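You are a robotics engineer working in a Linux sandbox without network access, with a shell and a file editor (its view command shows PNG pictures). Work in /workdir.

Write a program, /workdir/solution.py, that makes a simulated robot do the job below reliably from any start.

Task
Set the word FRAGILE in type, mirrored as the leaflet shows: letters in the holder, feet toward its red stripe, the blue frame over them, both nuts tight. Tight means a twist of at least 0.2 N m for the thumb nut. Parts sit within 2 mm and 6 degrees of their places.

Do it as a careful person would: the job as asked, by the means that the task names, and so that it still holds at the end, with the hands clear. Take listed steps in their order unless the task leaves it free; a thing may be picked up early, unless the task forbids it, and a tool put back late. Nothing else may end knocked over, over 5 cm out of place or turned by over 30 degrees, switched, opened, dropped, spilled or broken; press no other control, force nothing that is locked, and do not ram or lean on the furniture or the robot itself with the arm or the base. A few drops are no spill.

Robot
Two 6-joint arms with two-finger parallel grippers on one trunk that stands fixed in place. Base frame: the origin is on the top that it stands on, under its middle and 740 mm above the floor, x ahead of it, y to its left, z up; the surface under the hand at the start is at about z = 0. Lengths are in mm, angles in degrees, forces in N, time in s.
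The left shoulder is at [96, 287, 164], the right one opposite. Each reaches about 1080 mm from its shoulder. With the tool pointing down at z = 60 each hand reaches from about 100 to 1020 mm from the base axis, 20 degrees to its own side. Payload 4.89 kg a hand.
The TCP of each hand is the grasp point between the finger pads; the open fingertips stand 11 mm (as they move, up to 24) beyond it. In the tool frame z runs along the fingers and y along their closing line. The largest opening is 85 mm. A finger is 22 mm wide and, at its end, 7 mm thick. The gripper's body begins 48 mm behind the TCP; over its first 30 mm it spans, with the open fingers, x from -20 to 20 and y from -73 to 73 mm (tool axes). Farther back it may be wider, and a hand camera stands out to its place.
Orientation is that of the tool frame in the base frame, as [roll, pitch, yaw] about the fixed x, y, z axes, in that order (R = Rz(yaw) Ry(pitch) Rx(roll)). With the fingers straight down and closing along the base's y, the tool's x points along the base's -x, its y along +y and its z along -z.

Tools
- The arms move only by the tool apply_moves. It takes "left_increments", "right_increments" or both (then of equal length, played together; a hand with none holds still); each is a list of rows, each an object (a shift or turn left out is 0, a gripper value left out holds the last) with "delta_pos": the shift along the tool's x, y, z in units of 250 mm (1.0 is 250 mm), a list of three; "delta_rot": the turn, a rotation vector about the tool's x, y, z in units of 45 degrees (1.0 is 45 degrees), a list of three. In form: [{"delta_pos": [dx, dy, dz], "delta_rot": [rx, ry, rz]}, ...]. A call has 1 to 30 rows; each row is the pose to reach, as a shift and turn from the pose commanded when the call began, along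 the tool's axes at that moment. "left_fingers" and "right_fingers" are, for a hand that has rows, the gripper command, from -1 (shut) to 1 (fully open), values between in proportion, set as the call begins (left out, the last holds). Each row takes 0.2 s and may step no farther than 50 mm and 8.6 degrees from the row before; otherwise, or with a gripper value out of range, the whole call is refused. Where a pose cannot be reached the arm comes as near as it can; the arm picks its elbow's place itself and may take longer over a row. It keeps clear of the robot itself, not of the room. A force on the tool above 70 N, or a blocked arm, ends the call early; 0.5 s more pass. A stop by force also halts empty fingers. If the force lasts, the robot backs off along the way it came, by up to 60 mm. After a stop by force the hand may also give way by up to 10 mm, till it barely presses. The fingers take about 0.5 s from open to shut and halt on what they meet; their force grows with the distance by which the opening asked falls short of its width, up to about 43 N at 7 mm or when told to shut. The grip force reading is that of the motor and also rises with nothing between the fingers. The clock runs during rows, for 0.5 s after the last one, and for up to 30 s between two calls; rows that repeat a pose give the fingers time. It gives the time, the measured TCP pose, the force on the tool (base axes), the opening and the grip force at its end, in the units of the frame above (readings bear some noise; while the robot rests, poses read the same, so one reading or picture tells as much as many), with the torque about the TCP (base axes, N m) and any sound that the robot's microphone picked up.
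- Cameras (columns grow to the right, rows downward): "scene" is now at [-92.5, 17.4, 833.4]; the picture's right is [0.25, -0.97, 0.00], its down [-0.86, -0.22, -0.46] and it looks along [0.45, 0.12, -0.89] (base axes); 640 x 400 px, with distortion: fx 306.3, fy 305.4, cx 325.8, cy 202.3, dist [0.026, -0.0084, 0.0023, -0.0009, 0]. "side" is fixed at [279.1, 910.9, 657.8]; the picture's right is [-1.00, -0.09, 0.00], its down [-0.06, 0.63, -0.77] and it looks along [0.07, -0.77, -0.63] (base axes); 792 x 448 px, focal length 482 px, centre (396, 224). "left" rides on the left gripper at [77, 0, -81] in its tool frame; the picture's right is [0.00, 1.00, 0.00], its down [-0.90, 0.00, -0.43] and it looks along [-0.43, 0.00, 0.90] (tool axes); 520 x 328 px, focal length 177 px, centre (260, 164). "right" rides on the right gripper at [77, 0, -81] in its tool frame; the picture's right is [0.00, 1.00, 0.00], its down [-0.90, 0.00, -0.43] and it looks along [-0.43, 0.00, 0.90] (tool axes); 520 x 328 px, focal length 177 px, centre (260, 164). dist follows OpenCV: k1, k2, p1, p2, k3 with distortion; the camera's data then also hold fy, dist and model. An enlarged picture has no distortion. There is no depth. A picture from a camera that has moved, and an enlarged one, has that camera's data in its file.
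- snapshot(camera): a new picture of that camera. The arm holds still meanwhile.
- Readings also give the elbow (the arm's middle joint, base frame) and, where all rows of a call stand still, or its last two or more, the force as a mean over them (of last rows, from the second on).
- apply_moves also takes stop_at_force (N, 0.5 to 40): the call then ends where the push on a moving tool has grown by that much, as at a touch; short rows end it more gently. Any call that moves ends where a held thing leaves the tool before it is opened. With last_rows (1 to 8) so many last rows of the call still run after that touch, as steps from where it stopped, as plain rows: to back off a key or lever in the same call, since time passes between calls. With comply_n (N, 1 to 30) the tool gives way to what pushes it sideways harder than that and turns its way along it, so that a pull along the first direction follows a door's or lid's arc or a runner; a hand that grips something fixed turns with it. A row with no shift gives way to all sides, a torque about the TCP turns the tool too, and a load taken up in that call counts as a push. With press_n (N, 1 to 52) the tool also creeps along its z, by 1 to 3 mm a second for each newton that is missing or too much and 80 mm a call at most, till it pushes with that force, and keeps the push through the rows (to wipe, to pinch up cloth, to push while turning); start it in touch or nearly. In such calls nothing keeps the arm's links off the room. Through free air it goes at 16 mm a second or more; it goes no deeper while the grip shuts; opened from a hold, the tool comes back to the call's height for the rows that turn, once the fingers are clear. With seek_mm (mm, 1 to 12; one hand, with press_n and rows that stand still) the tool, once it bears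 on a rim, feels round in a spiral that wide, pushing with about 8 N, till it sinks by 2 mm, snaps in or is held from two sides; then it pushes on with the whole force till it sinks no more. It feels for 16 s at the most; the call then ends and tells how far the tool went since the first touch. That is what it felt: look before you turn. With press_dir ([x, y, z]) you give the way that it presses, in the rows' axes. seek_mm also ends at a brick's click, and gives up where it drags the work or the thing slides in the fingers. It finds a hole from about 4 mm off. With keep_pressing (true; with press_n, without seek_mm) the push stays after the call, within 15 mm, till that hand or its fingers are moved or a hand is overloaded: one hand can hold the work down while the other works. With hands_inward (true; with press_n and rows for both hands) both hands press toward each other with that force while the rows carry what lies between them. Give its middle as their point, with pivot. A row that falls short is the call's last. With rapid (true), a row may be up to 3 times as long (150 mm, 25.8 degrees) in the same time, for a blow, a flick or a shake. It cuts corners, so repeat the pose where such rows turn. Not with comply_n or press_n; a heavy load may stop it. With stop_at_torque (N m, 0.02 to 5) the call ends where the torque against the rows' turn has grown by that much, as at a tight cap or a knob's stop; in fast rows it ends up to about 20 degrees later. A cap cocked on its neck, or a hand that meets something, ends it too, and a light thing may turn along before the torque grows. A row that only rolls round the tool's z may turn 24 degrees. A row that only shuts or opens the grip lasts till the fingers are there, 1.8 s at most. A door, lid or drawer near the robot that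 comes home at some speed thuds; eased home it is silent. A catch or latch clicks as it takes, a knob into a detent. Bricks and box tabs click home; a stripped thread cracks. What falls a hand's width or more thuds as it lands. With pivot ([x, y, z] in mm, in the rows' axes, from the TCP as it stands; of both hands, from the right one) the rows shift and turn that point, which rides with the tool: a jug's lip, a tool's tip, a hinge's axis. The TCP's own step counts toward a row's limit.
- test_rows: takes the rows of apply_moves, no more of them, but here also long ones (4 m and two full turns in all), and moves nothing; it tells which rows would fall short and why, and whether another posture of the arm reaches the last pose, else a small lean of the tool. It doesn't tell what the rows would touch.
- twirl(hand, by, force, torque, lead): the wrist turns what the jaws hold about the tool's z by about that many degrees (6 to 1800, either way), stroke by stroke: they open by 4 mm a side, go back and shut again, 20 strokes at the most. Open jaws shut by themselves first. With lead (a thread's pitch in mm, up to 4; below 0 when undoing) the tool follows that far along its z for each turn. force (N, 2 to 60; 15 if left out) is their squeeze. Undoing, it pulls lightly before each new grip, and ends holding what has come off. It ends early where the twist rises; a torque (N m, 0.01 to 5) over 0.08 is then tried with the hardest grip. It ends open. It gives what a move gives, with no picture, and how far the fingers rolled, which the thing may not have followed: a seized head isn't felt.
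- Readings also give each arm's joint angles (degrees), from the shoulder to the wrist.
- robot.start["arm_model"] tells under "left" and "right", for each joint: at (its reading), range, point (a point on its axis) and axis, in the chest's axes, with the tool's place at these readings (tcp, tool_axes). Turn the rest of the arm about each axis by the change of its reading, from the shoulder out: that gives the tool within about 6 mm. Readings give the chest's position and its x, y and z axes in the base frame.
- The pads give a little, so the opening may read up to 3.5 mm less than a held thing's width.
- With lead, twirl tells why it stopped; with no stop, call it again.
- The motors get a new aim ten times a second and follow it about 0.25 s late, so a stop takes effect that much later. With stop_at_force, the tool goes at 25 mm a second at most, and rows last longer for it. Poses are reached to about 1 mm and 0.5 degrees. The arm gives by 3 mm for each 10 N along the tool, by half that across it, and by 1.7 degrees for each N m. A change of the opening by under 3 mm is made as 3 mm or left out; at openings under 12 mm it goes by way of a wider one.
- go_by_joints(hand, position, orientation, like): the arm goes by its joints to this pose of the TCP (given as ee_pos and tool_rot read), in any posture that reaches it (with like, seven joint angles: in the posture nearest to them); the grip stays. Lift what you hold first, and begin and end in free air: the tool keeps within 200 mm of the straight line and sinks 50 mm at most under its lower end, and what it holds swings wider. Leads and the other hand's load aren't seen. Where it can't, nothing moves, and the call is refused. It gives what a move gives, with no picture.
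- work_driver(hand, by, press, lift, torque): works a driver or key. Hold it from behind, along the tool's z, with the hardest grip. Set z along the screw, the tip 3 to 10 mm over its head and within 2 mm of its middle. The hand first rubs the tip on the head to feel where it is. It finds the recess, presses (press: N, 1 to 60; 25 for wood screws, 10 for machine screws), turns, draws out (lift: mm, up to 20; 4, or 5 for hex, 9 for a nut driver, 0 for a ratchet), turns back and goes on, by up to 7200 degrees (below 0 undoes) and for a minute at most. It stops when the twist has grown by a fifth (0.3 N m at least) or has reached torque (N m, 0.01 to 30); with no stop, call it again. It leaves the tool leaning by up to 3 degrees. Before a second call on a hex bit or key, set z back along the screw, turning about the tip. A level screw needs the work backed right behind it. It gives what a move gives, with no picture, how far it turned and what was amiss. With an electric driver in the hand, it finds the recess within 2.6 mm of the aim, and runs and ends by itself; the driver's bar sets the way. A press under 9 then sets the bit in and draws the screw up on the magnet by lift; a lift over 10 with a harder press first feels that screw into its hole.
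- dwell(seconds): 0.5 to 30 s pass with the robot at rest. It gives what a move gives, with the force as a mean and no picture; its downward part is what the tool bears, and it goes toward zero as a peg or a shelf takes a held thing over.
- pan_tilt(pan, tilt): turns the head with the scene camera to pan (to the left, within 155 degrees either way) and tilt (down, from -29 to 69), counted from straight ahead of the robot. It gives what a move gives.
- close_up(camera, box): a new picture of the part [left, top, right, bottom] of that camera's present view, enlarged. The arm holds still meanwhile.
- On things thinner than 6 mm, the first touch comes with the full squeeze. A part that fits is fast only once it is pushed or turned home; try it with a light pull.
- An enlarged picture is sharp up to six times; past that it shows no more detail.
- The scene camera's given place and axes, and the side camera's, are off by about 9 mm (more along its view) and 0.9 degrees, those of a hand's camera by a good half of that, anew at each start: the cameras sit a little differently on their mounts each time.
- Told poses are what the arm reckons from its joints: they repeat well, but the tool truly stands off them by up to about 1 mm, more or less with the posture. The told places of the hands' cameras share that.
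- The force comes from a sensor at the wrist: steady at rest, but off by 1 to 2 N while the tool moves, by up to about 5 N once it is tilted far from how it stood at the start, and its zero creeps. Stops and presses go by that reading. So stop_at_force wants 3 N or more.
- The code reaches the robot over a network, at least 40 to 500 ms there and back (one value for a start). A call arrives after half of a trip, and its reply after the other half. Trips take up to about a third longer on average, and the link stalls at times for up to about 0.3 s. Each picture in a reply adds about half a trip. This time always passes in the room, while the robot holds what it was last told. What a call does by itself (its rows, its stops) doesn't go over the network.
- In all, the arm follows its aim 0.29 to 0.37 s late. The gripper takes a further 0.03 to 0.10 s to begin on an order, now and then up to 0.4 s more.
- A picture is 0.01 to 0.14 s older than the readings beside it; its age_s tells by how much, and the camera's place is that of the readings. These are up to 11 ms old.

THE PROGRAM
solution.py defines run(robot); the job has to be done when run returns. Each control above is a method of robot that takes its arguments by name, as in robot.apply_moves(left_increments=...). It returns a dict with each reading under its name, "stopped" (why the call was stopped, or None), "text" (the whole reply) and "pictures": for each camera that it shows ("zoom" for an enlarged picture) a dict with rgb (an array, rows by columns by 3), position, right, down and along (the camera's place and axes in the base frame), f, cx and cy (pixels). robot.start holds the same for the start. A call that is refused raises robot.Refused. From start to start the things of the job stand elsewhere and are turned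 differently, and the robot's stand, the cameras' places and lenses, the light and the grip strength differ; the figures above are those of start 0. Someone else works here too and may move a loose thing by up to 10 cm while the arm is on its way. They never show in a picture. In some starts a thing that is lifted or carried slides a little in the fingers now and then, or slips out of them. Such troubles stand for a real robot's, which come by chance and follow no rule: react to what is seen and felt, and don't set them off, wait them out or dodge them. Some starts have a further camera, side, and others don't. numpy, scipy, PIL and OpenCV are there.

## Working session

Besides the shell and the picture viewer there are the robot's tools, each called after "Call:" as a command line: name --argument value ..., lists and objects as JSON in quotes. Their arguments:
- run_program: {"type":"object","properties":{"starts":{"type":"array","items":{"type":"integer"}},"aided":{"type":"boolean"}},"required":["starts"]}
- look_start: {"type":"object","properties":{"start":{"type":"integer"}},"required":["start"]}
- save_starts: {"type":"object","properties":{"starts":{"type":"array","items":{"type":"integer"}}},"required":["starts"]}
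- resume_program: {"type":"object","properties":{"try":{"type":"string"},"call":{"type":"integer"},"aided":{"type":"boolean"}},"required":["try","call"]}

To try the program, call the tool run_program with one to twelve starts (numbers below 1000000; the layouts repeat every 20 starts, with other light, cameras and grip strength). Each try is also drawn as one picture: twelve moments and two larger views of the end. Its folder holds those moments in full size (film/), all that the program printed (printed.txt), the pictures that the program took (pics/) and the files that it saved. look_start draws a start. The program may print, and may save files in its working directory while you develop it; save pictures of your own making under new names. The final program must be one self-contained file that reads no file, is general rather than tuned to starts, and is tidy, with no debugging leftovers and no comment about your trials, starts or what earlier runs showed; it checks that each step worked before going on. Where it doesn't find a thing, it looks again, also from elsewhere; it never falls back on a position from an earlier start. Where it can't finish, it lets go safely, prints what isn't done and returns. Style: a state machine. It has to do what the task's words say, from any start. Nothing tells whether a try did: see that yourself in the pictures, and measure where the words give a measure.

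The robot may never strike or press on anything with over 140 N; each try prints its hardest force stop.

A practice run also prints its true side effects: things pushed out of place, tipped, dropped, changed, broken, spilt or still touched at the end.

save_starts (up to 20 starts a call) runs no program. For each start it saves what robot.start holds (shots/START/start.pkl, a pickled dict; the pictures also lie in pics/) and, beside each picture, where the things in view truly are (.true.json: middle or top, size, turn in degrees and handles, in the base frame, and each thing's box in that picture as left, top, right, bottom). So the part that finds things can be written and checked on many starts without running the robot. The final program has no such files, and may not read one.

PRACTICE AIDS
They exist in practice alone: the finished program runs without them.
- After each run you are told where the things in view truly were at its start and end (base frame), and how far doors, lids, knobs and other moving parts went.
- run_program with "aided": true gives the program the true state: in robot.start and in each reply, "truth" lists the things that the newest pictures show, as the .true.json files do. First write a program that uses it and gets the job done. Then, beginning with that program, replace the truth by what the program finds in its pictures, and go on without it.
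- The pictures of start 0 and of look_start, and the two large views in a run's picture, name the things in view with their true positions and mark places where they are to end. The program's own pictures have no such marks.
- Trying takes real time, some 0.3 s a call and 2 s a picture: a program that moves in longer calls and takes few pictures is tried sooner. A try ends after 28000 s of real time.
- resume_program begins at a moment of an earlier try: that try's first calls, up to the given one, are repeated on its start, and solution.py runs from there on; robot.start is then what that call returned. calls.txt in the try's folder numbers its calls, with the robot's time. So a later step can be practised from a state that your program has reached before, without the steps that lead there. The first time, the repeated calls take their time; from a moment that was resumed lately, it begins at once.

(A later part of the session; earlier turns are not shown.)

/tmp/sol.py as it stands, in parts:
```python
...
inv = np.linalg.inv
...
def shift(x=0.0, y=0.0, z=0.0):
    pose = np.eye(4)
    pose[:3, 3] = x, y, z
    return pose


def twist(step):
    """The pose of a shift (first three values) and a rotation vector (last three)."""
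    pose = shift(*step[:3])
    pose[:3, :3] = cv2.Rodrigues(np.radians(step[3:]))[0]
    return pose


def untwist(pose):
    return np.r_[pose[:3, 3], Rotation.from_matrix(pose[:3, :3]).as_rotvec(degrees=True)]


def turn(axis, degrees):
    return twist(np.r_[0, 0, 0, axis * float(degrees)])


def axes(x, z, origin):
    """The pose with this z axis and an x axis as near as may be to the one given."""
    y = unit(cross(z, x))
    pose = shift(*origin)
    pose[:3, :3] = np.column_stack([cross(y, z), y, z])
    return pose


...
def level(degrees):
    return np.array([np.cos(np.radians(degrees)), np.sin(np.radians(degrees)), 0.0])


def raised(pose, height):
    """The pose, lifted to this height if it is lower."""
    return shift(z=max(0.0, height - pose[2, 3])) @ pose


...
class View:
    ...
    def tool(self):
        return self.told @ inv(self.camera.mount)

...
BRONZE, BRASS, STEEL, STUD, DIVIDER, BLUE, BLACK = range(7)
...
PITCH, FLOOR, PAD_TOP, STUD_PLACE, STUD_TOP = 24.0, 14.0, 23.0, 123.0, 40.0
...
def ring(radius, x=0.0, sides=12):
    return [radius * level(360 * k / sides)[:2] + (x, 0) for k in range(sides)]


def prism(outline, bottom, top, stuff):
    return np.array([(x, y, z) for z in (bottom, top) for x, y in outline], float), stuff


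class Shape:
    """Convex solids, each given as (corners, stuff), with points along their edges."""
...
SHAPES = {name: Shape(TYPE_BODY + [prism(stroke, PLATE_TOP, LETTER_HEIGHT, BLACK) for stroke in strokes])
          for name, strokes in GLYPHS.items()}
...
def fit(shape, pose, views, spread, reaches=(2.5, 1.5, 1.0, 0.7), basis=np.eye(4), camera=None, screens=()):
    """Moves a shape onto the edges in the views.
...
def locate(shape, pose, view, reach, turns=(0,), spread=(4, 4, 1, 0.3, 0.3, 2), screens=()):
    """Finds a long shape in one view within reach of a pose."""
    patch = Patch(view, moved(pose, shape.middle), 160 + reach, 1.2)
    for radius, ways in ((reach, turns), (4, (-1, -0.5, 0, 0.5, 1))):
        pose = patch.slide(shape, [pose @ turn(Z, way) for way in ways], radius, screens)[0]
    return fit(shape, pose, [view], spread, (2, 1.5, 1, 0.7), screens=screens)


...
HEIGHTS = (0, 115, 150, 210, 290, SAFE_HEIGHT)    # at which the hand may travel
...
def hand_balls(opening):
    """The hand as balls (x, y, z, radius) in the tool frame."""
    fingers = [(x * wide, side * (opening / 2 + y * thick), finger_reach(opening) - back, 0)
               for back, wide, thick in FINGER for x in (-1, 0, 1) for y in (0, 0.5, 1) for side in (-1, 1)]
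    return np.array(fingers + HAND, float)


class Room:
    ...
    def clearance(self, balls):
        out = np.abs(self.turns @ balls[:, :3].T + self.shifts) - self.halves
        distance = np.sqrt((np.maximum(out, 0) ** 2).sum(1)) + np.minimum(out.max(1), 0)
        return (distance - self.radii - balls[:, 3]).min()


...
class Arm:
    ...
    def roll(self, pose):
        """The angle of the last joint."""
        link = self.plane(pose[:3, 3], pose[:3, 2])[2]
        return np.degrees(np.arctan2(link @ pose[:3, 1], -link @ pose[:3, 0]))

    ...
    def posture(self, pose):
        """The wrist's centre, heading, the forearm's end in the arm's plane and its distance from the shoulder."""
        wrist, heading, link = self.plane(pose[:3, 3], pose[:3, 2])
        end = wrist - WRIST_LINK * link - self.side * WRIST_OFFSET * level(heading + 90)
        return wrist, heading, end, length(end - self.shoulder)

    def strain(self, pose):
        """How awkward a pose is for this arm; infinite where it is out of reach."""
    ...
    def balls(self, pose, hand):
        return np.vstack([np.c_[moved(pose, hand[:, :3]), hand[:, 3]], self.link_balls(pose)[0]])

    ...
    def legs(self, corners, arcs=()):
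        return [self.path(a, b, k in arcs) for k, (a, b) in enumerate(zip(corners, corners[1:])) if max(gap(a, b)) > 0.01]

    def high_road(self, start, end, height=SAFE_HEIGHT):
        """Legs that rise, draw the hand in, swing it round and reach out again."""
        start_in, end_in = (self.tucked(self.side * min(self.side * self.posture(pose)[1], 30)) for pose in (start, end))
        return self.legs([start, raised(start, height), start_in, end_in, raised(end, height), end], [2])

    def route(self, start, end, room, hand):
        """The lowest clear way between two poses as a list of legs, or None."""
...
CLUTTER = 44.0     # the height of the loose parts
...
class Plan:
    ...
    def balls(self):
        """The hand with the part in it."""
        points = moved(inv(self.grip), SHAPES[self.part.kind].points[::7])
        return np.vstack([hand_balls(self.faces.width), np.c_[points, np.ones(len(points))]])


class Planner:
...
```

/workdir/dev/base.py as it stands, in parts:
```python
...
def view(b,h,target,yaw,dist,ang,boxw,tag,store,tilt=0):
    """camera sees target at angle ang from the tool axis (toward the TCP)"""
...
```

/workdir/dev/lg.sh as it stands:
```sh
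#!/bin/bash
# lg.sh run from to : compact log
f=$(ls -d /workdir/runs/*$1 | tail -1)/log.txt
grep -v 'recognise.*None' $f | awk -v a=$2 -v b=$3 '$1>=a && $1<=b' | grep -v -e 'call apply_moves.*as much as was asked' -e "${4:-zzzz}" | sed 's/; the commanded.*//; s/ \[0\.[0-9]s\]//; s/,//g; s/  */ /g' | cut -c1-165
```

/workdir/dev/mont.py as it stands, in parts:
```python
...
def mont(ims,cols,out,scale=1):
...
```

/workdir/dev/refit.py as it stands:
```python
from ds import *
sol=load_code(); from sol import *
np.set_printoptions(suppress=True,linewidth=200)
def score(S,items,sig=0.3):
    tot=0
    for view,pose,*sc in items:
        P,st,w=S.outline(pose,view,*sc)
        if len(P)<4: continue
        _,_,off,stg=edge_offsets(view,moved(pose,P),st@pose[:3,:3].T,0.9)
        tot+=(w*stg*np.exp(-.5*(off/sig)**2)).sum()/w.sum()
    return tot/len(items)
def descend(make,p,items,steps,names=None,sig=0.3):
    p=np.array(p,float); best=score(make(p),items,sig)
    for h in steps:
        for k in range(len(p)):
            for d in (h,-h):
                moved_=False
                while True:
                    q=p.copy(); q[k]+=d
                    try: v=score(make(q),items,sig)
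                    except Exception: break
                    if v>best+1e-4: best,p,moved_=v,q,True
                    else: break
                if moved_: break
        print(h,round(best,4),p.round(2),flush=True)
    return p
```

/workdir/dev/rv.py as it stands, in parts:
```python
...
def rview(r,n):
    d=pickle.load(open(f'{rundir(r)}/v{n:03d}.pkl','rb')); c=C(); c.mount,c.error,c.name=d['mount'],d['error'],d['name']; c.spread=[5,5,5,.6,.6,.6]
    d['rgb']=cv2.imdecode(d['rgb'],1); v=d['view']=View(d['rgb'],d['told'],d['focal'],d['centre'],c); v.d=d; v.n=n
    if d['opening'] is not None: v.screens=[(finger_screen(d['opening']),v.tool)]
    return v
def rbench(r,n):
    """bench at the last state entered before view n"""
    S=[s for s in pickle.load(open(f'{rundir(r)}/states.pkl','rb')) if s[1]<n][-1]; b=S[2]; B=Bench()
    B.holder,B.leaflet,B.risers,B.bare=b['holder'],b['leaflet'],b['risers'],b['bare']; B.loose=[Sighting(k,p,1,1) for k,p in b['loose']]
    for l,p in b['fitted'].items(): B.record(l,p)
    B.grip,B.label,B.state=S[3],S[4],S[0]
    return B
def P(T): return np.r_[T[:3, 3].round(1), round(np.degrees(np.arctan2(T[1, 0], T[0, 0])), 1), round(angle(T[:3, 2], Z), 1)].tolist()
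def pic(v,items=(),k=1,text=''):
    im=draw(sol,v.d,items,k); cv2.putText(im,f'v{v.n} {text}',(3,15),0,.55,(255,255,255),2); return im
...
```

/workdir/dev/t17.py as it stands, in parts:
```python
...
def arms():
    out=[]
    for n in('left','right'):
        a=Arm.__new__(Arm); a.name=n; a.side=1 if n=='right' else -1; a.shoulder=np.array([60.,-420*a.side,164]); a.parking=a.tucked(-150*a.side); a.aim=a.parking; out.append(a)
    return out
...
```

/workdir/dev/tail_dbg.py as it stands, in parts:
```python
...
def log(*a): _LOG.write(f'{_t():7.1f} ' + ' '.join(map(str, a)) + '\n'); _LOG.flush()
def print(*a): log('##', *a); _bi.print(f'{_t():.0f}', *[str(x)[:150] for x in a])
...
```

```bash
cd /workdir; cat runs/018_start140/printed.txt | cut -c1-100 | head; dev/lg.sh 018_start140 215 240 | cut -c1-140; dev/lg.sh 018_start140 425 520 'set_fingers\|travel'| cut -c1-140 | head -50
```

```text
235 INSPECT: the R isn't where it was seen
374 The A stopped 2.8 mm above its place.
480 The frame stopped 17.7 mm above its place.
486 The frame stopped 21.3 mm above its place.
493 The frame stopped 21.4 mm above its place.
500 The frame stopped 20.7 mm above its place.
506 The frame stopped 21.5 mm above its place.
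517 The frame stopped 19.5 mm above its place.
524 The frame stopped 20.3 mm above its place.
530 The frame stopped 19.8 mm above its place.
 234.8 travel right [273.1 370.7 90.9 -150.0 180.0] True
 234.8 set_fingers 85.0 -> 85.2
 234.8 calibrate v49 0.92 [-4.01 -2.65 1.45 0.42 0.09 -0.01]
 234.8 ## INSPECT: the R isn't where it was seen
 234.8 RECOVER 
 234.8 SURVEY 
 425.2 recognise v94 [290. 19. 17.] -> L [291.3 24.6 14.8 75.9 5.8] sh 0.76 ev 125
 425.2 APPROACH 
 425.2 best L left L cost 0.9 w 24.8 grasp [293.7 27.6 52.8 75.9 174.2] goal [292.5 27.4 14.0 75.8 0.0]
 428.9 refit [94 95] L [291.3 24.6 14.8 75.9 5.8] -> L [291.0 24.8 14.2 75.6 5.3] sh 0.65 ev 93
 428.9 best L left L cost 0.9 w 24.8 grasp [293.5 27.4 52.2 75.6 174.7] goal [292.5 27.4 14.0 75.8 0.0]
 428.9 PICK 
 434.4 feel False to [293.5 27.4 52.2 75.6 174.7] at [293.3 28.0 52.6 75.6 174.6] F [-0.1 0.3 -0.1]
 436.0 CARRY L
 438.6 ALIGN L
 438.6 see_held v96 [293.6 28.8 62.4 75.8 1.4] sh 0.78 in tool [ 0.1 -0.1 38.1 -179.8 -0. 2.4]
 438.6 see_holder v96 [304.9 73.8 1.2 75.8 0.1] sh 0.66
 439.9 see_held v97 [293.1 27.7 61.8 75.8 2.2] sh 0.79 in tool [ 1.2 -0.1 38.2 -179.8 0. 5.5]
 439.9 see_holder v97 [305.1 73.9 1.7 75.7 0.1] sh 0.67
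 439.9 INSERT L
 442.7 feel False to [292.6 28.0 63.6 75.7 176.4] at [292.9 27.5 63.1 75.8 176.3] F [-0.5 -0.2 0.9]
 445.3 feel False to [292.6 28.0 51.1 75.7 176.4] at [292.9 27.3 52.3 75.9 176.1] F [-1.1 -3. 2. ]
 448.3 CHECK L
 448.3 see_holder v98 [304.8 74.4 0.9 75.9 0.1] sh 0.68
 448.3 seated L [98] [-48.9 -0.7 14.7 -0.1 1.7]
 448.3 CHOOSE L
 448.3 best frame left frame cost 2.4 w 47.8 grasp [327.9 -137.2 41.0 0.0 180.0] goal [304.8 74.4 23.0 75.9 0.0]
 448.3 INSPECT 
 450.8 refit [99] frame [327.9 -137.2 18.0 0.0 0.0] -> frame [328.0 -134.8 18.5 -0.1 0.1] sh 0.67 ev 387
 450.8 APPROACH 
 450.8 best frame left frame cost 2.4 w 47.8 grasp [328.1 -134.8 41.6 -0.1 179.9] goal [304.8 74.4 23.0 75.9 0.0]
 456.3 refit [99 100] frame [328.0 -134.8 18.5 -0.1 0.1] -> frame [329.0 -135.5 17.3 -0.2 0.4] sh 0.72 ev 284
 456.3 best frame left frame cost 2.1 w 47.8 grasp [329.0 -135.4 40.4 -0.2 179.6] goal [304.8 74.4 23.0 75.9 0.0]
 456.3 PICK 
 461.6 feel False to [329.0 -135.4 40.4 -0.2 179.6] at [328.7 -135.3 40.5 -0.5 179.6] F [ 0. -0.4 0.9]
 463.3 CARRY frame
 470.0 ALIGN frame
 470.0 see_held v101 [304.8 72.5 62.2 76.0 0.1] sh 0.69 in tool [ 2.5 0. 22.7 180. 0.2 -0.5]
 470.0 see_holder v101 [304.7 73.6 -0.2 75.9 0.1] sh 0.59
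 471.3 see_held v102 [304.3 72.3 61.5 75.6 0.3] sh 0.67 in tool [ 3.7 0.1 22.9 179.9 0.2 -0.7]
 471.3 see_holder v102 [304.5 73.4 -0.4 75.8 0.0] sh 0.60
 472.8 see_held v103 [304.5 74.5 62.3 76.1 0.3] sh 0.65 in tool [ 3.3 0.2 22.8 179.7 0.2 -0.6]
 472.8 see_holder v103 [304.5 73.3 -0.4 75.8 0.1] sh 0.59
 474.1 see_held v104 [304.2 72.8 62.2 75.7 0.1] sh 0.70 in tool [ 4.1 0.1 22.9 179.7 0.1 -0.8]
 474.1 see_holder v104 [304.3 73.7 -0.5 75.8 0.0] sh 0.58
 475.5 INSERT frame
 476.9 feel False to [304.6 76.7 74.1 75.9 179.5] at [305.1 76.4 74.4 75.8 179.4] F [-0.6 0.1 -1.5]
 480.2 feel True to [304.6 76.7 42.6 75.9 179.5] at [304.9 76.7 62.8 75.8 179.6] F [ 0. 0.1 -1.2]
 480.2 ## The frame stopped 17.7 mm above its place.
 481.6 ALIGN frame
 481.6 see_held v105 [304.8 73.0 61.9 75.7 0.6] sh 0.71 in tool [ 4.7 0.2 22.9 179.6 0.1 -1.3]
 481.6 see_holder v105 [304.6 73.6 -0.2 75.8 0.0] sh 0.60
 481.6 INSERT frame
 483.3 feel False to [304.5 77.4 74.4 76.0 179.0] at [304.7 77.7 74.4 76.3 179.2] F [-0.1 -0.2 -1.4]
 486.1 feel True to [304.5 77.4 42.9 76.0 179.0] at [304.4 77.7 66.7 76.3 178.8] F [-0.7 0.1 -1.2]
 486.1 ## The frame stopped 21.3 mm above its place.
```

```bash
cd /workdir/dev; export OMP_NUM_THREADS=1; grep ' 25[5-8]\.' ../runs/018_start150/calls.txt | tr '\n' ';'; cat > t20.py <<'E'
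from rv import *
r='018_start140'
ims=[]
for n in (99,100,101,104):
    v=rview(r,n); ims.append(pic(v,[],2))
mont(ims,2,'/tmp/v/a.png')
E
rm -f /tmp/v/a.png; python t20.py
```

```text
161 255.4 s apply_moves;162 256.9 s apply_moves;163 257.2 s close_up;164 258.9 s test_rows;
```

View /tmp/v/a.png

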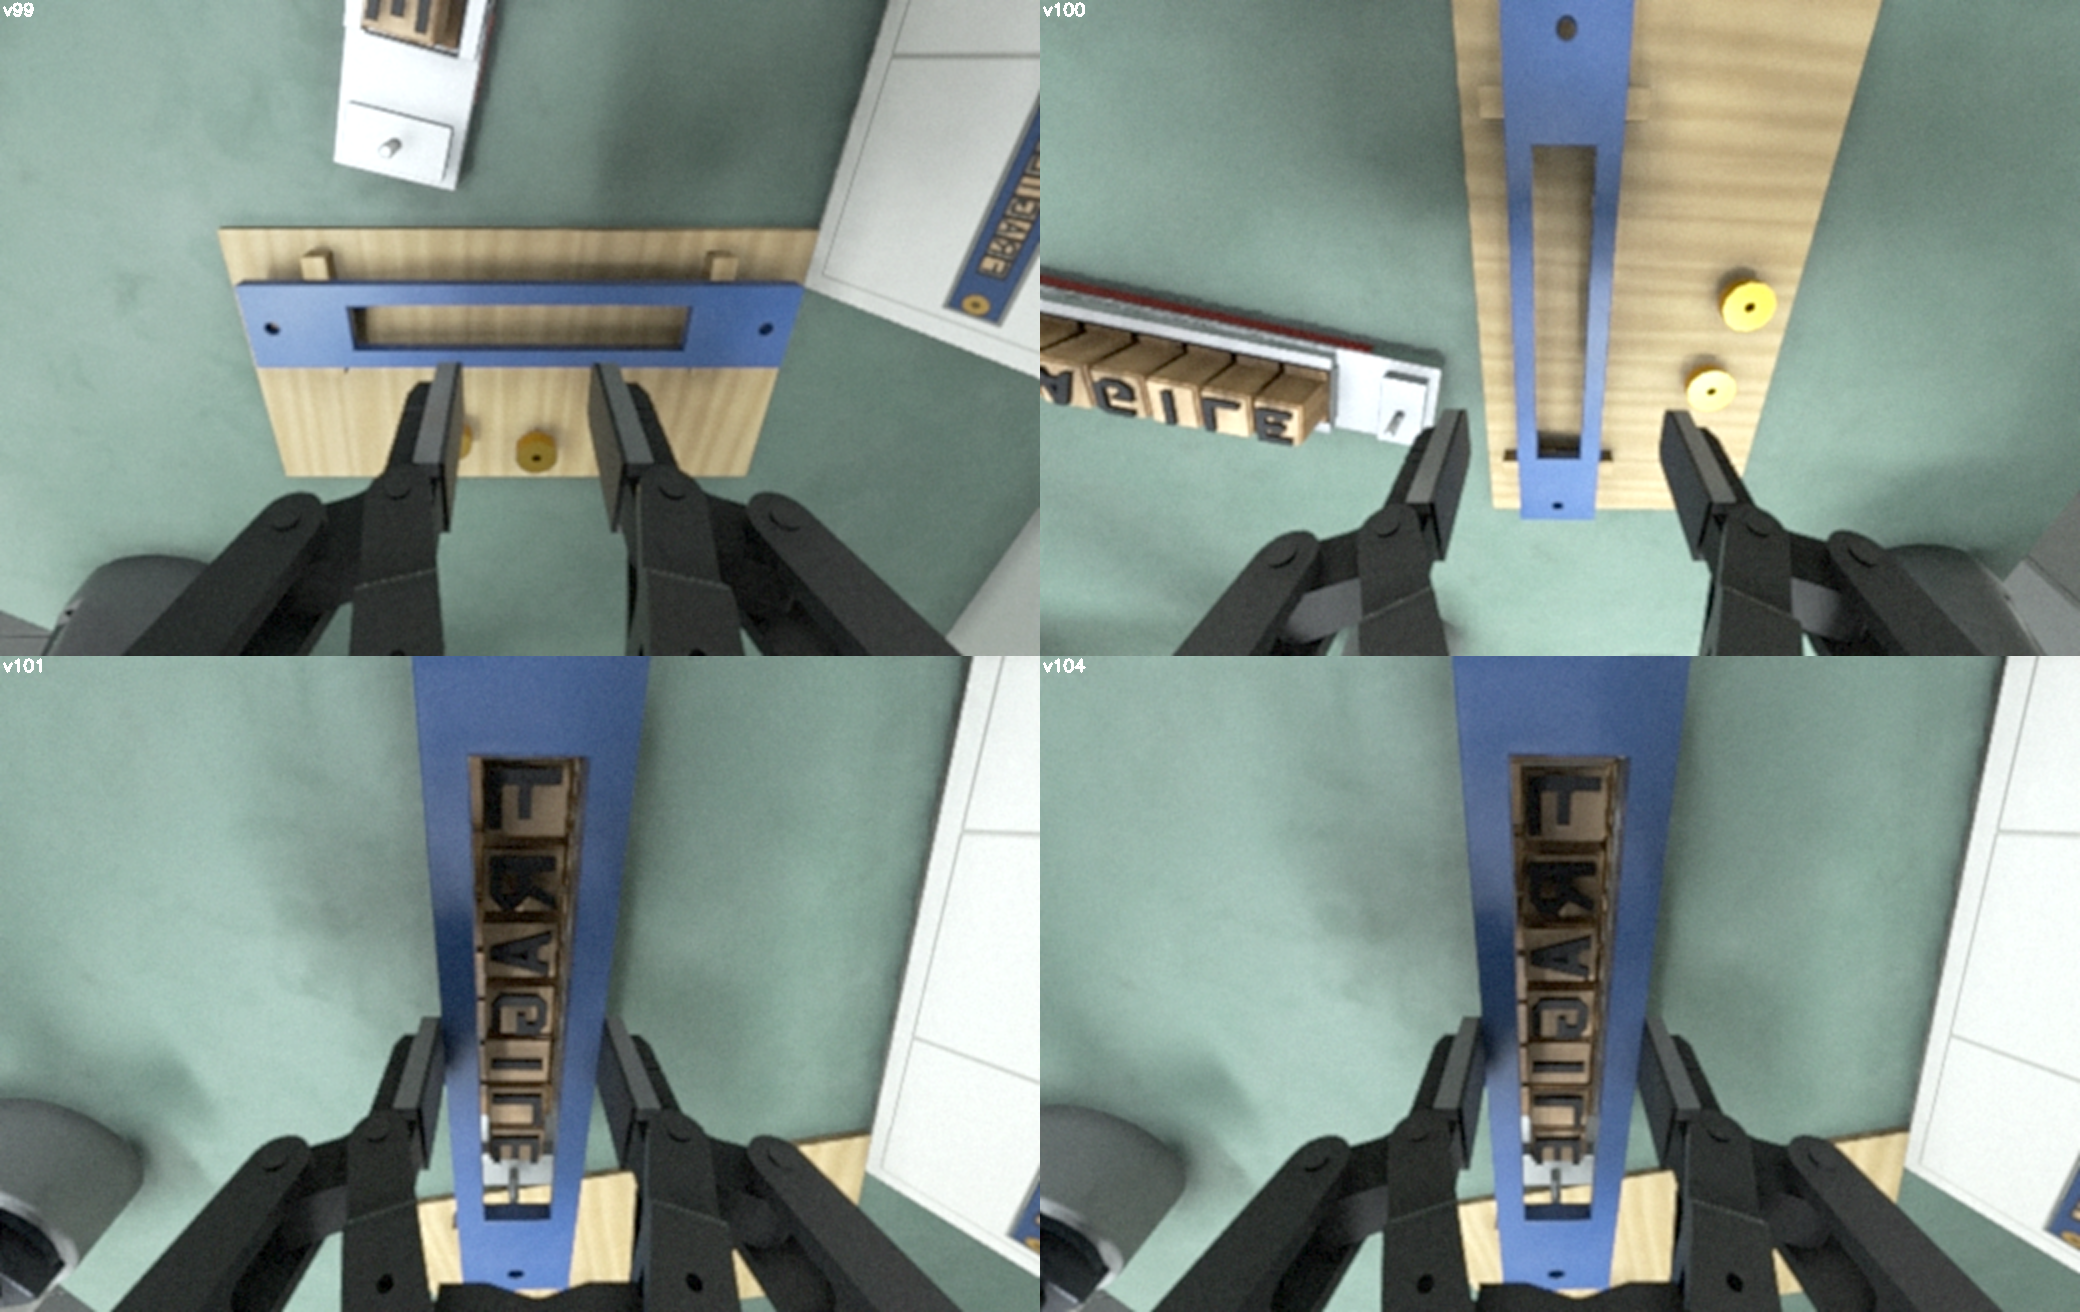

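```bash
cd /workdir/dev; export OMP_NUM_THREADS=1; cat > t20.py <<'E'
from rv import *
r='018_start140'
ims=[]
S=SHAPES['frame']
v=rview(r,104)
B=rbench(r,101); g0=B.grip; print(untwist(g0).round(2))
g=twist(np.array([4.1,0.1,22.9,179.7,0.1,-0.8]))
held=v.tool@inv(g)
ims.append(pic(v,[(S,held),(B.assembly,B.holder,[(S,held)])],3)[:, 500:1100])
for x in np.arange(-4,6.1,1):
    pose=v.tool@shift(x)@inv(g0)
    f=fit(S,pose,[v],(0.05,0.25,1.5,0.4,3,0.4),basis=v.tool)
    print(x,round(f.share,3),untwist(inv(f.pose)@v.tool).round(2))
    if x==0: ims.append(pic(v,[(S,f.pose)],3)[:, 500:1100])
ims.append(pic(v,[],3)[:, 500:1100])
mont(ims,3,'/tmp/v/a.png')
E
rm -f /tmp/v/a.png; python t20.py
```

```text
[  0.     0.    23.02 180.     0.     0.  ]
-4.0 0.699 [  4.17   0.05  22.91 179.89   0.14  -0.81]
-3.0 0.675 [  3.13   0.04  22.77 179.88   0.17  -0.62]
-2.0 0.685 [  2.09  -0.01  22.72 179.97   0.21  -0.44]
-1.0 0.663 [  1.06  -0.02  22.67 180.     0.21  -0.25]
0.0 0.654 [  0.02  -0.01  22.54 179.93   0.24  -0.06]
1.0 0.634 [ -1.02  -0.03  22.39 179.91   0.26   0.15]
2.0 0.639 [ -2.08  -0.03  22.34 179.93   0.28   0.4 ]
3.0 0.625 [ -2.88   0.    22.88 179.99   0.18  -0.6 ]
4.0 0.631 [ -3.92  -0.01  22.73 179.97   0.2   -0.4 ]
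5.0 0.638 [ -4.96  -0.    22.63 179.95   0.22  -0.17]
6.0 0.617 [ -6.01   0.    22.54 179.91   0.24   0.05]
```

View /tmp/v/a.png

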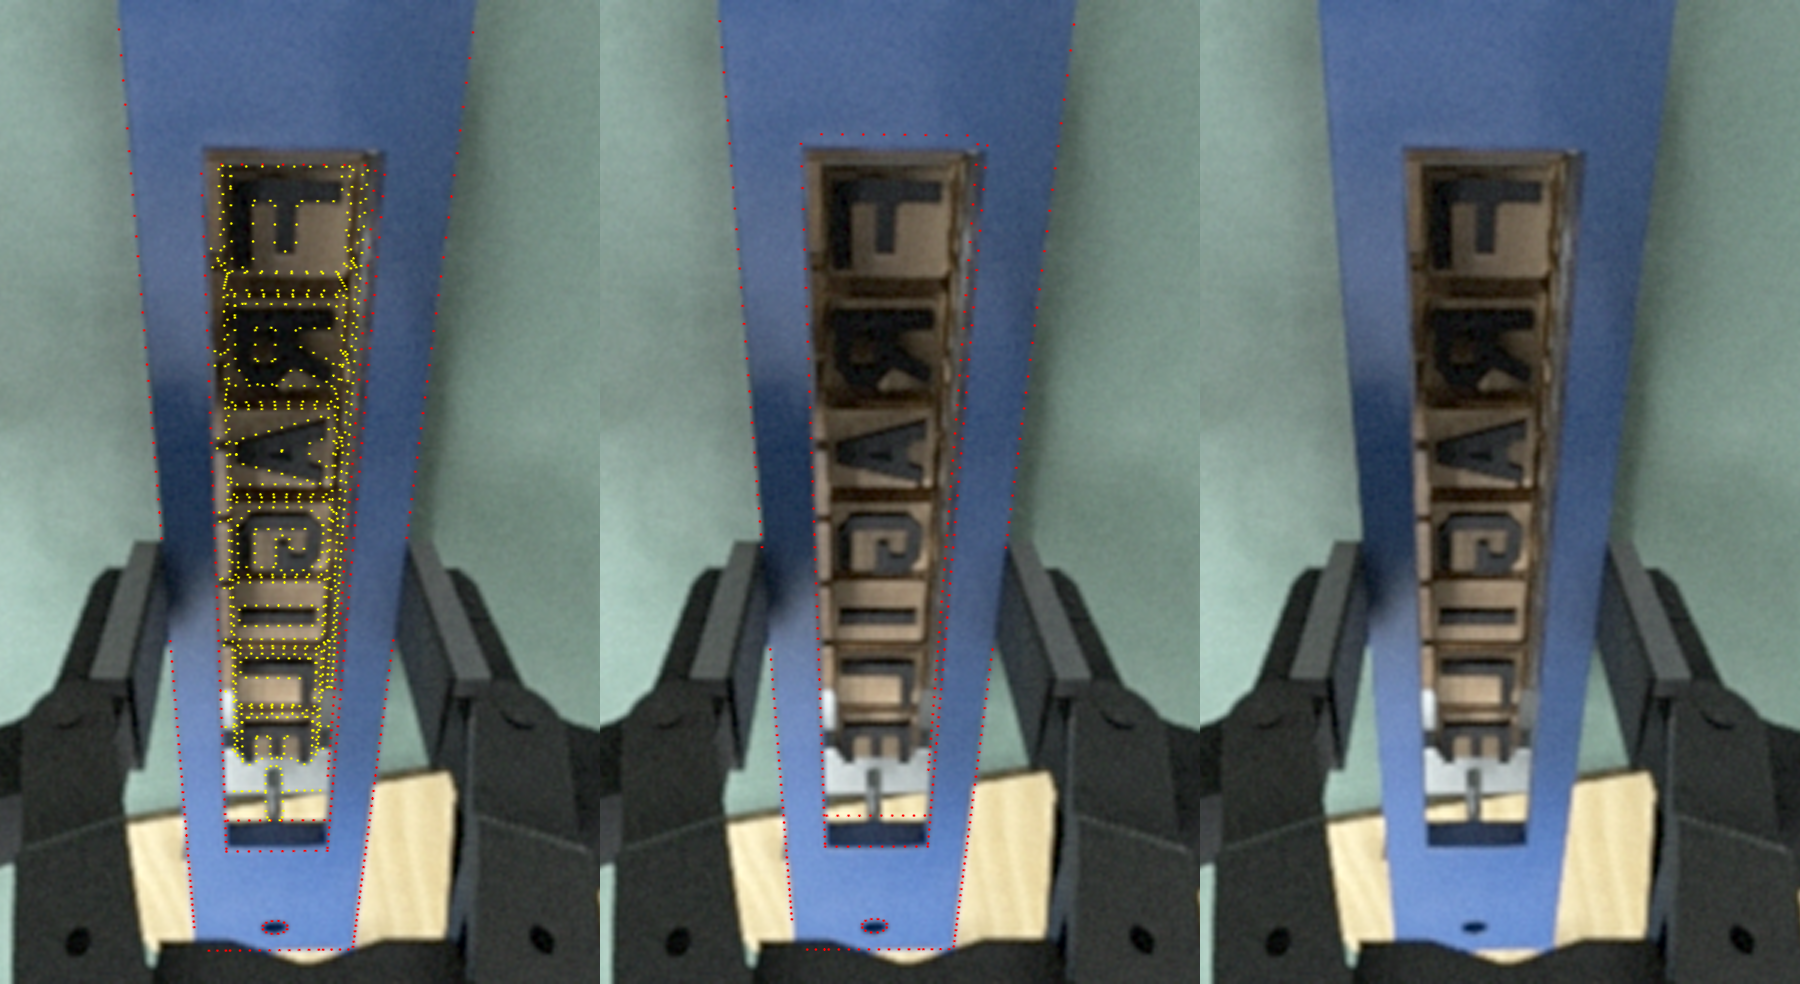

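```bash
cd /workdir/dev; export OMP_NUM_THREADS=1; cat > t20.py <<'E'
from rv import *
ims=[]
r='018_start142'
for n in (113,114,146):
    v=rview(r,n); B=rbench(r,n)
    ims.append(pic(v,[(SHAPES['A'],v.tool@inv(B.grip))] if n>113 else [],1))
r='018_start150'
for n in (38,93,86):
    v=rview(r,n); ims.append(pic(v,[],1))
for n in (156,157,145):
    v=rview(r,n); ims.append(pic(v,[],1)[:328,:520])
mont(ims,3,'/tmp/v/a.png')
E
rm -f /tmp/v/a.png; python t20.py; cat t17.py | head -50
```

```text
# offline planner test
from refit import *
import sys
from multiprocessing import Pool
R=pickle.load(open('data/benches.pkl','rb'))
def arms():
    out=[]
    for n in('left','right'):
        a=Arm.__new__(Arm); a.name=n; a.side=1 if n=='right' else -1; a.shoulder=np.array([60.,-420*a.side,164]); a.parking=a.tucked(-150*a.side); a.aim=a.parking; out.append(a)
    return out
def one(s):
    r=R[s]; B=Bench(); B.holder,B.leaflet,B.risers,B.bare=r['holder'],r['leaflet'],r['risers'],r['bare']; B.loose=[Sighting(k,p,1,1) for k,p in r['loose']]
    A=arms(); P=Planner(B,A); out=[]
    while B.wanted and len(out)<20:
        t=time.time(); p=P.best([x for x in B.loose if B.needs(x)])
        if p is None: out.append(f'NONE {B.wanted}'); break
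        a=p.arm
        for o in A:
            if o is not a: o.aim=o.parking
        r1=a.route(a.aim,p.standoff,P.room(a,CLUTTER),hand_balls(p.faces.width+SLACK))
        r2=a.route(p.over(p.part.pose),p.over(p.goal),P.room(a,CLUTTER,without=p.part),p.balls())
        a.aim=p.over(p.goal)
        n=lambda r:'X' if r is None else sum(map(len,r))
        out.append(f"{p.part.kind}{a.name[0]}"+('' if p.label else f"[stage lean {angle(p.grasp[:3,2],-Z):.0f}>{angle((p.goal@p.grip)[:3,2],-Z):.0f} tilt>{angle(p.goal[:3,2],Z):.0f} w{p.faces.width:.0f} at {p.goal[:2,3].round()}]")+f"({p.cost:.0f},{n(r1)},{n(r2)},{time.time()-t:.0f}s)")
        if p.label: B.replace(p.part,None); B.record(p.label,inv(B.holder)@p.goal)
        else: B.replace(p.part,replace(p.part,pose=p.goal))
    return f'{s} '+' '.join(out)
if __name__=="__main__":
 S=[int(a) for a in sys.argv[1:]] or list(R)
 print("\n".join(Pool(2).map(one,S)))
```

View /tmp/v/a.png

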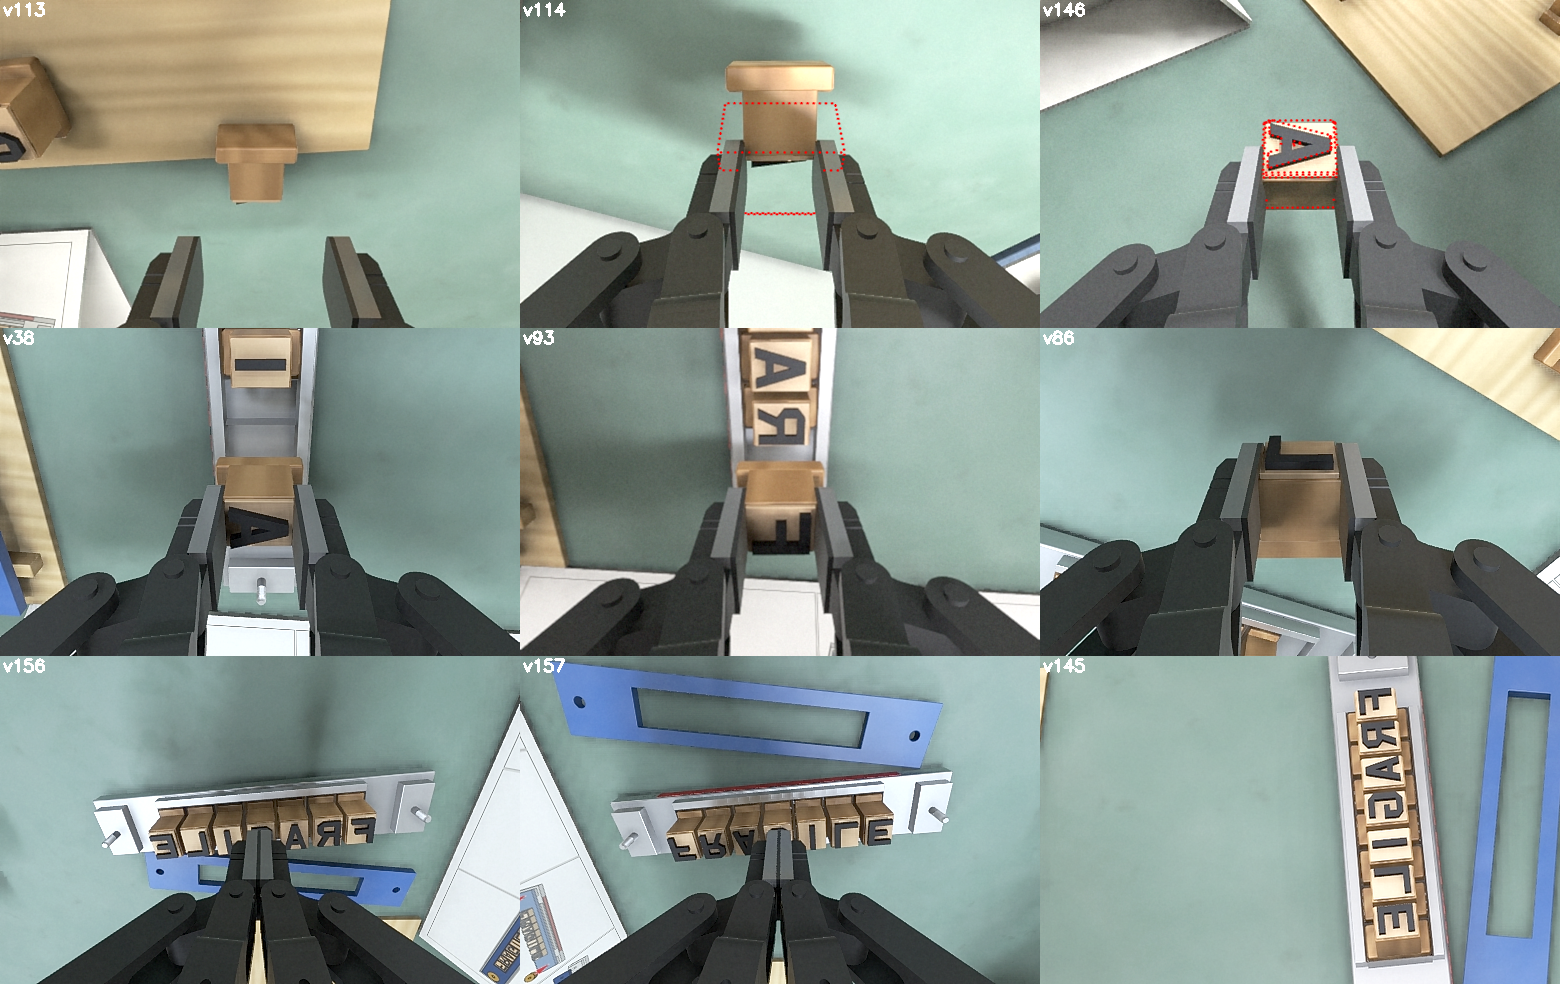

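```bash
cd /workdir/dev; export OMP_NUM_THREADS=1; cat > t21.py <<'E'
from rv import *
from t17 import arms
r='018_start150'
v=rview(r,50); B=rbench(r,51); A=arms(); a=A[0]; a.aim=v.tool; PL=Planner(B,A)
room=PL.room(a,CLUTTER); hand=hand_balls(36)
end=axes(level(-105),-Z,(263.4,483.3,102.2))
print(P(a.aim),a.roll(a.aim),a.roll(end),a.strain(end),a.posture(end)[3])
start=a.aim
ends = [(pose[:3, 3], room.clearance(a.balls(pose, hand)) - 1) for pose in (start, end)]; print(ends)
def show(legs):
    poses=[start]+sum(legs,[]); bad=[(P(p),round(a.posture(p)[3])) for p in poses[3:] if not np.isfinite(a.strain(p))]
    cl=[room.clearance(a.balls(p,hand)) for p in poses]; k=int(np.argmin(cl)); print(len(poses),len(bad),bad[:1],round(cl[k],1),P(poses[k]))
for h in HEIGHTS:
    for arcs in([],[1]): show(a.legs([start, raised(start, h), raised(end, h), end], arcs))
for h in HEIGHTS[2:]: show(a.high_road(start,end,h))
print(a.route(start,end,room,hand) is None)
for p in B.loose: print(p.kind,P(p.pose))
E
python t21.py
```

```text
[279.5, 45.3, 104.9, -174.2, 179.9] -47.42519997895055 -18.7338519800148 0.9292723138969938 191.76819215257515
[(array([279.46985968,  45.26627139, 104.88875129]), np.float64(33.11427808791884)), (array([263.4, 483.3, 102.2]), np.float64(34.015191107649684))]
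13 0 [] 33.7 [277.9, 87.2, 104.6, -172.4, 179.9]
13 0 [] 33.9 [299.8, 81.7, 104.7, -170.2, 179.9]
15 0 [] 34.1 [279.5, 45.3, 104.9, -174.2, 179.9]
15 0 [] 34.1 [279.5, 45.3, 104.9, -174.2, 179.9]
17 0 [] 34.1 [279.5, 45.3, 104.9, -174.2, 179.9]
17 0 [] 34.1 [279.5, 45.3, 104.9, -174.2, 179.9]
19 0 [] 34.1 [279.5, 45.3, 104.9, -174.2, 179.9]
19 0 [] 34.1 [279.5, 45.3, 104.9, -174.2, 179.9]
23 0 [] 34.1 [279.5, 45.3, 104.9, -174.2, 179.9]
23 0 [] 34.1 [279.5, 45.3, 104.9, -174.2, 179.9]
25 0 [] 34.1 [279.5, 45.3, 104.9, -174.2, 179.9]
25 0 [] 34.1 [279.5, 45.3, 104.9, -174.2, 179.9]
32 0 [] 34.1 [279.5, 45.3, 104.9, -174.2, 179.9]
32 0 [] 34.1 [279.5, 45.3, 104.9, -174.2, 179.9]
36 0 [] 34.1 [279.5, 45.3, 104.9, -174.2, 179.9]
37 0 [] 34.1 [279.5, 45.3, 104.9, -174.2, 179.9]
False
frame [386.1, -129.6, 18.0, 0.0, 0.0]
nut [377.3, -231.4, 0.1, 13.4, 0.0]
nut [419.3, -254.2, 9.1, 0.9, 41.4]
P [443.0, 310.0, 0.0, -88.5, 0.1]
F [224.1, 465.3, -0.1, 97.3, 0.1]
T [322.4, 427.7, 0.0, -92.7, 0.1]
L [272.1, 450.8, 8.9, -9.1, 69.5]
```

```bash
cd /workdir/dev; export OMP_NUM_THREADS=1; cat > t22.py <<'E'
from rv import *
import copy
def bluish(view):
    red, green, blue = np.moveaxis(np.exp(view.tones), 2, 0)
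    plain = copy.copy(view)
    plain.tones = np.log(np.maximum(np.minimum(blue - 1.3*red, blue-1.1*green), 0) + 12)[..., None].repeat(3, 2)
    return plain
def make(p):
    L,W,l,w,H,ch,cw,hr=p
    sol_=[]
    for s in(-1,1):
        sec=((W,0),(W,H),(w,H),(w,ch),(w+cw,0))
        sol_.append((np.array([(x,s*y,z) for x in(-L,L) for y,z in sec]),BLUE))
        sec=((L,0),(L,H),(l,H),(l,ch),(l+cw,0))
        sol_.append((np.array([(s*x,y,z) for y in(-18,18) for x,z in sec]),BLUE))
        sol_.append(prism(ring(hr, s * STUD_PLACE), -0.05, H + 0.05, BLACK))
    return Shape(sol_,3.0)
if __name__=='__main__':
    items=[]; ims=[]
    G=[('018_start140',99,(328.0,-134.8,18.5,-0.1)),('018_start140',100,(329,-135.5,17.3,-0.2)),('018_start150',134,(386.3,-130.8,17,0.4)),('018_start150',135,(386.8,-130,18.3,.2)),('018_start150',157,(370,-27,0,-4)),('018_start140',101,(304.8,73,62.2,76)),('018_start140',104,(304.6,74.8,62.2,75.7))]
    p=[136,23.8,85,13.5,8,2,1.5,3.8]
    for it in range(3):
        S=make(p); items=[]; ims=[]
        for r,n,g in G:
            v=rview(r,n); b=bluish(v); pose=shift(*g[:3])@turn(Z,g[3])
            if n==157: pose=locate(S,pose,b,20,range(-10,11,2)).pose
            f=fit(S,pose,[b],(3,3,.5,.3,.3,1),(4,3,2,1.5,1,1)); f2=fit(S,f.pose,[v],(1,1,.5,.3,.3,1),(.8,.6))
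            if it==2: print(r,n,P(f.pose),round(f.share,2),P(f2.pose),round(f2.share,2))
            items.append((v,f2.pose)); ims.append(cv2.cvtColor(np.uint8(np.clip((b.tones[...,0]-2.4)*130,0,255)),cv2.COLOR_GRAY2BGR))
        p=descend(make,p,items,(0.4,0.15))
    mont(ims,4,'/tmp/v/a.png')
E
rm -f /tmp/v/a.png; python t22.py
```

```text
0.4 0.6614 [136.   23.8  85.   13.5   8.    0.8   1.5   3.8]
0.15 0.6666 [136.    23.95  85.    13.5    8.     0.95   1.5    3.8 ]
0.4 0.6713 [136.    23.95  85.    13.5    8.     0.95   1.5    3.8 ]
0.15 0.672 [136.    23.95  84.85  13.5    8.     0.95   1.5    3.8 ]
018_start140 99 [329.5, -134.2, 16.9, -0.4, 0.6] 0.46 [328.4, -135.2, 17.6, -0.1, 0.5] 0.76
018_start140 100 [329.2, -136.4, 15.8, 0.0, 0.5] 0.46 [329.2, -135.5, 17.0, -0.3, 0.3] 0.77
018_start150 134 [387.2, -129.8, 17.0, -0.2, 0.6] 0.51 [386.6, -130.8, 17.0, 0.3, 0.7] 0.84
018_start150 135 [385.6, -129.9, 15.7, 0.2, 0.4] 0.48 [385.7, -129.8, 16.8, 0.2, 0.2] 0.79
018_start150 157 [369.8, -26.5, -0.4, -5.7, 0.4] 0.81 [369.3, -26.6, -0.8, -5.7, 0.3] 0.8
018_start140 101 [304.9, 73.0, 61.1, 76.0, 0.2] 0.54 [304.9, 72.6, 61.6, 76.0, 0.2] 0.73
018_start140 104 [304.7, 74.9, 61.3, 75.6, 0.5] 0.53 [304.8, 75.0, 61.9, 75.6, 0.5] 0.74
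0.4 0.6739 [136.    23.95  84.85  13.5    8.     0.95   1.5    3.8 ]
0.15 0.6739 [136.    23.95  84.85  13.5    8.     0.95   1.5    3.8 ]
```

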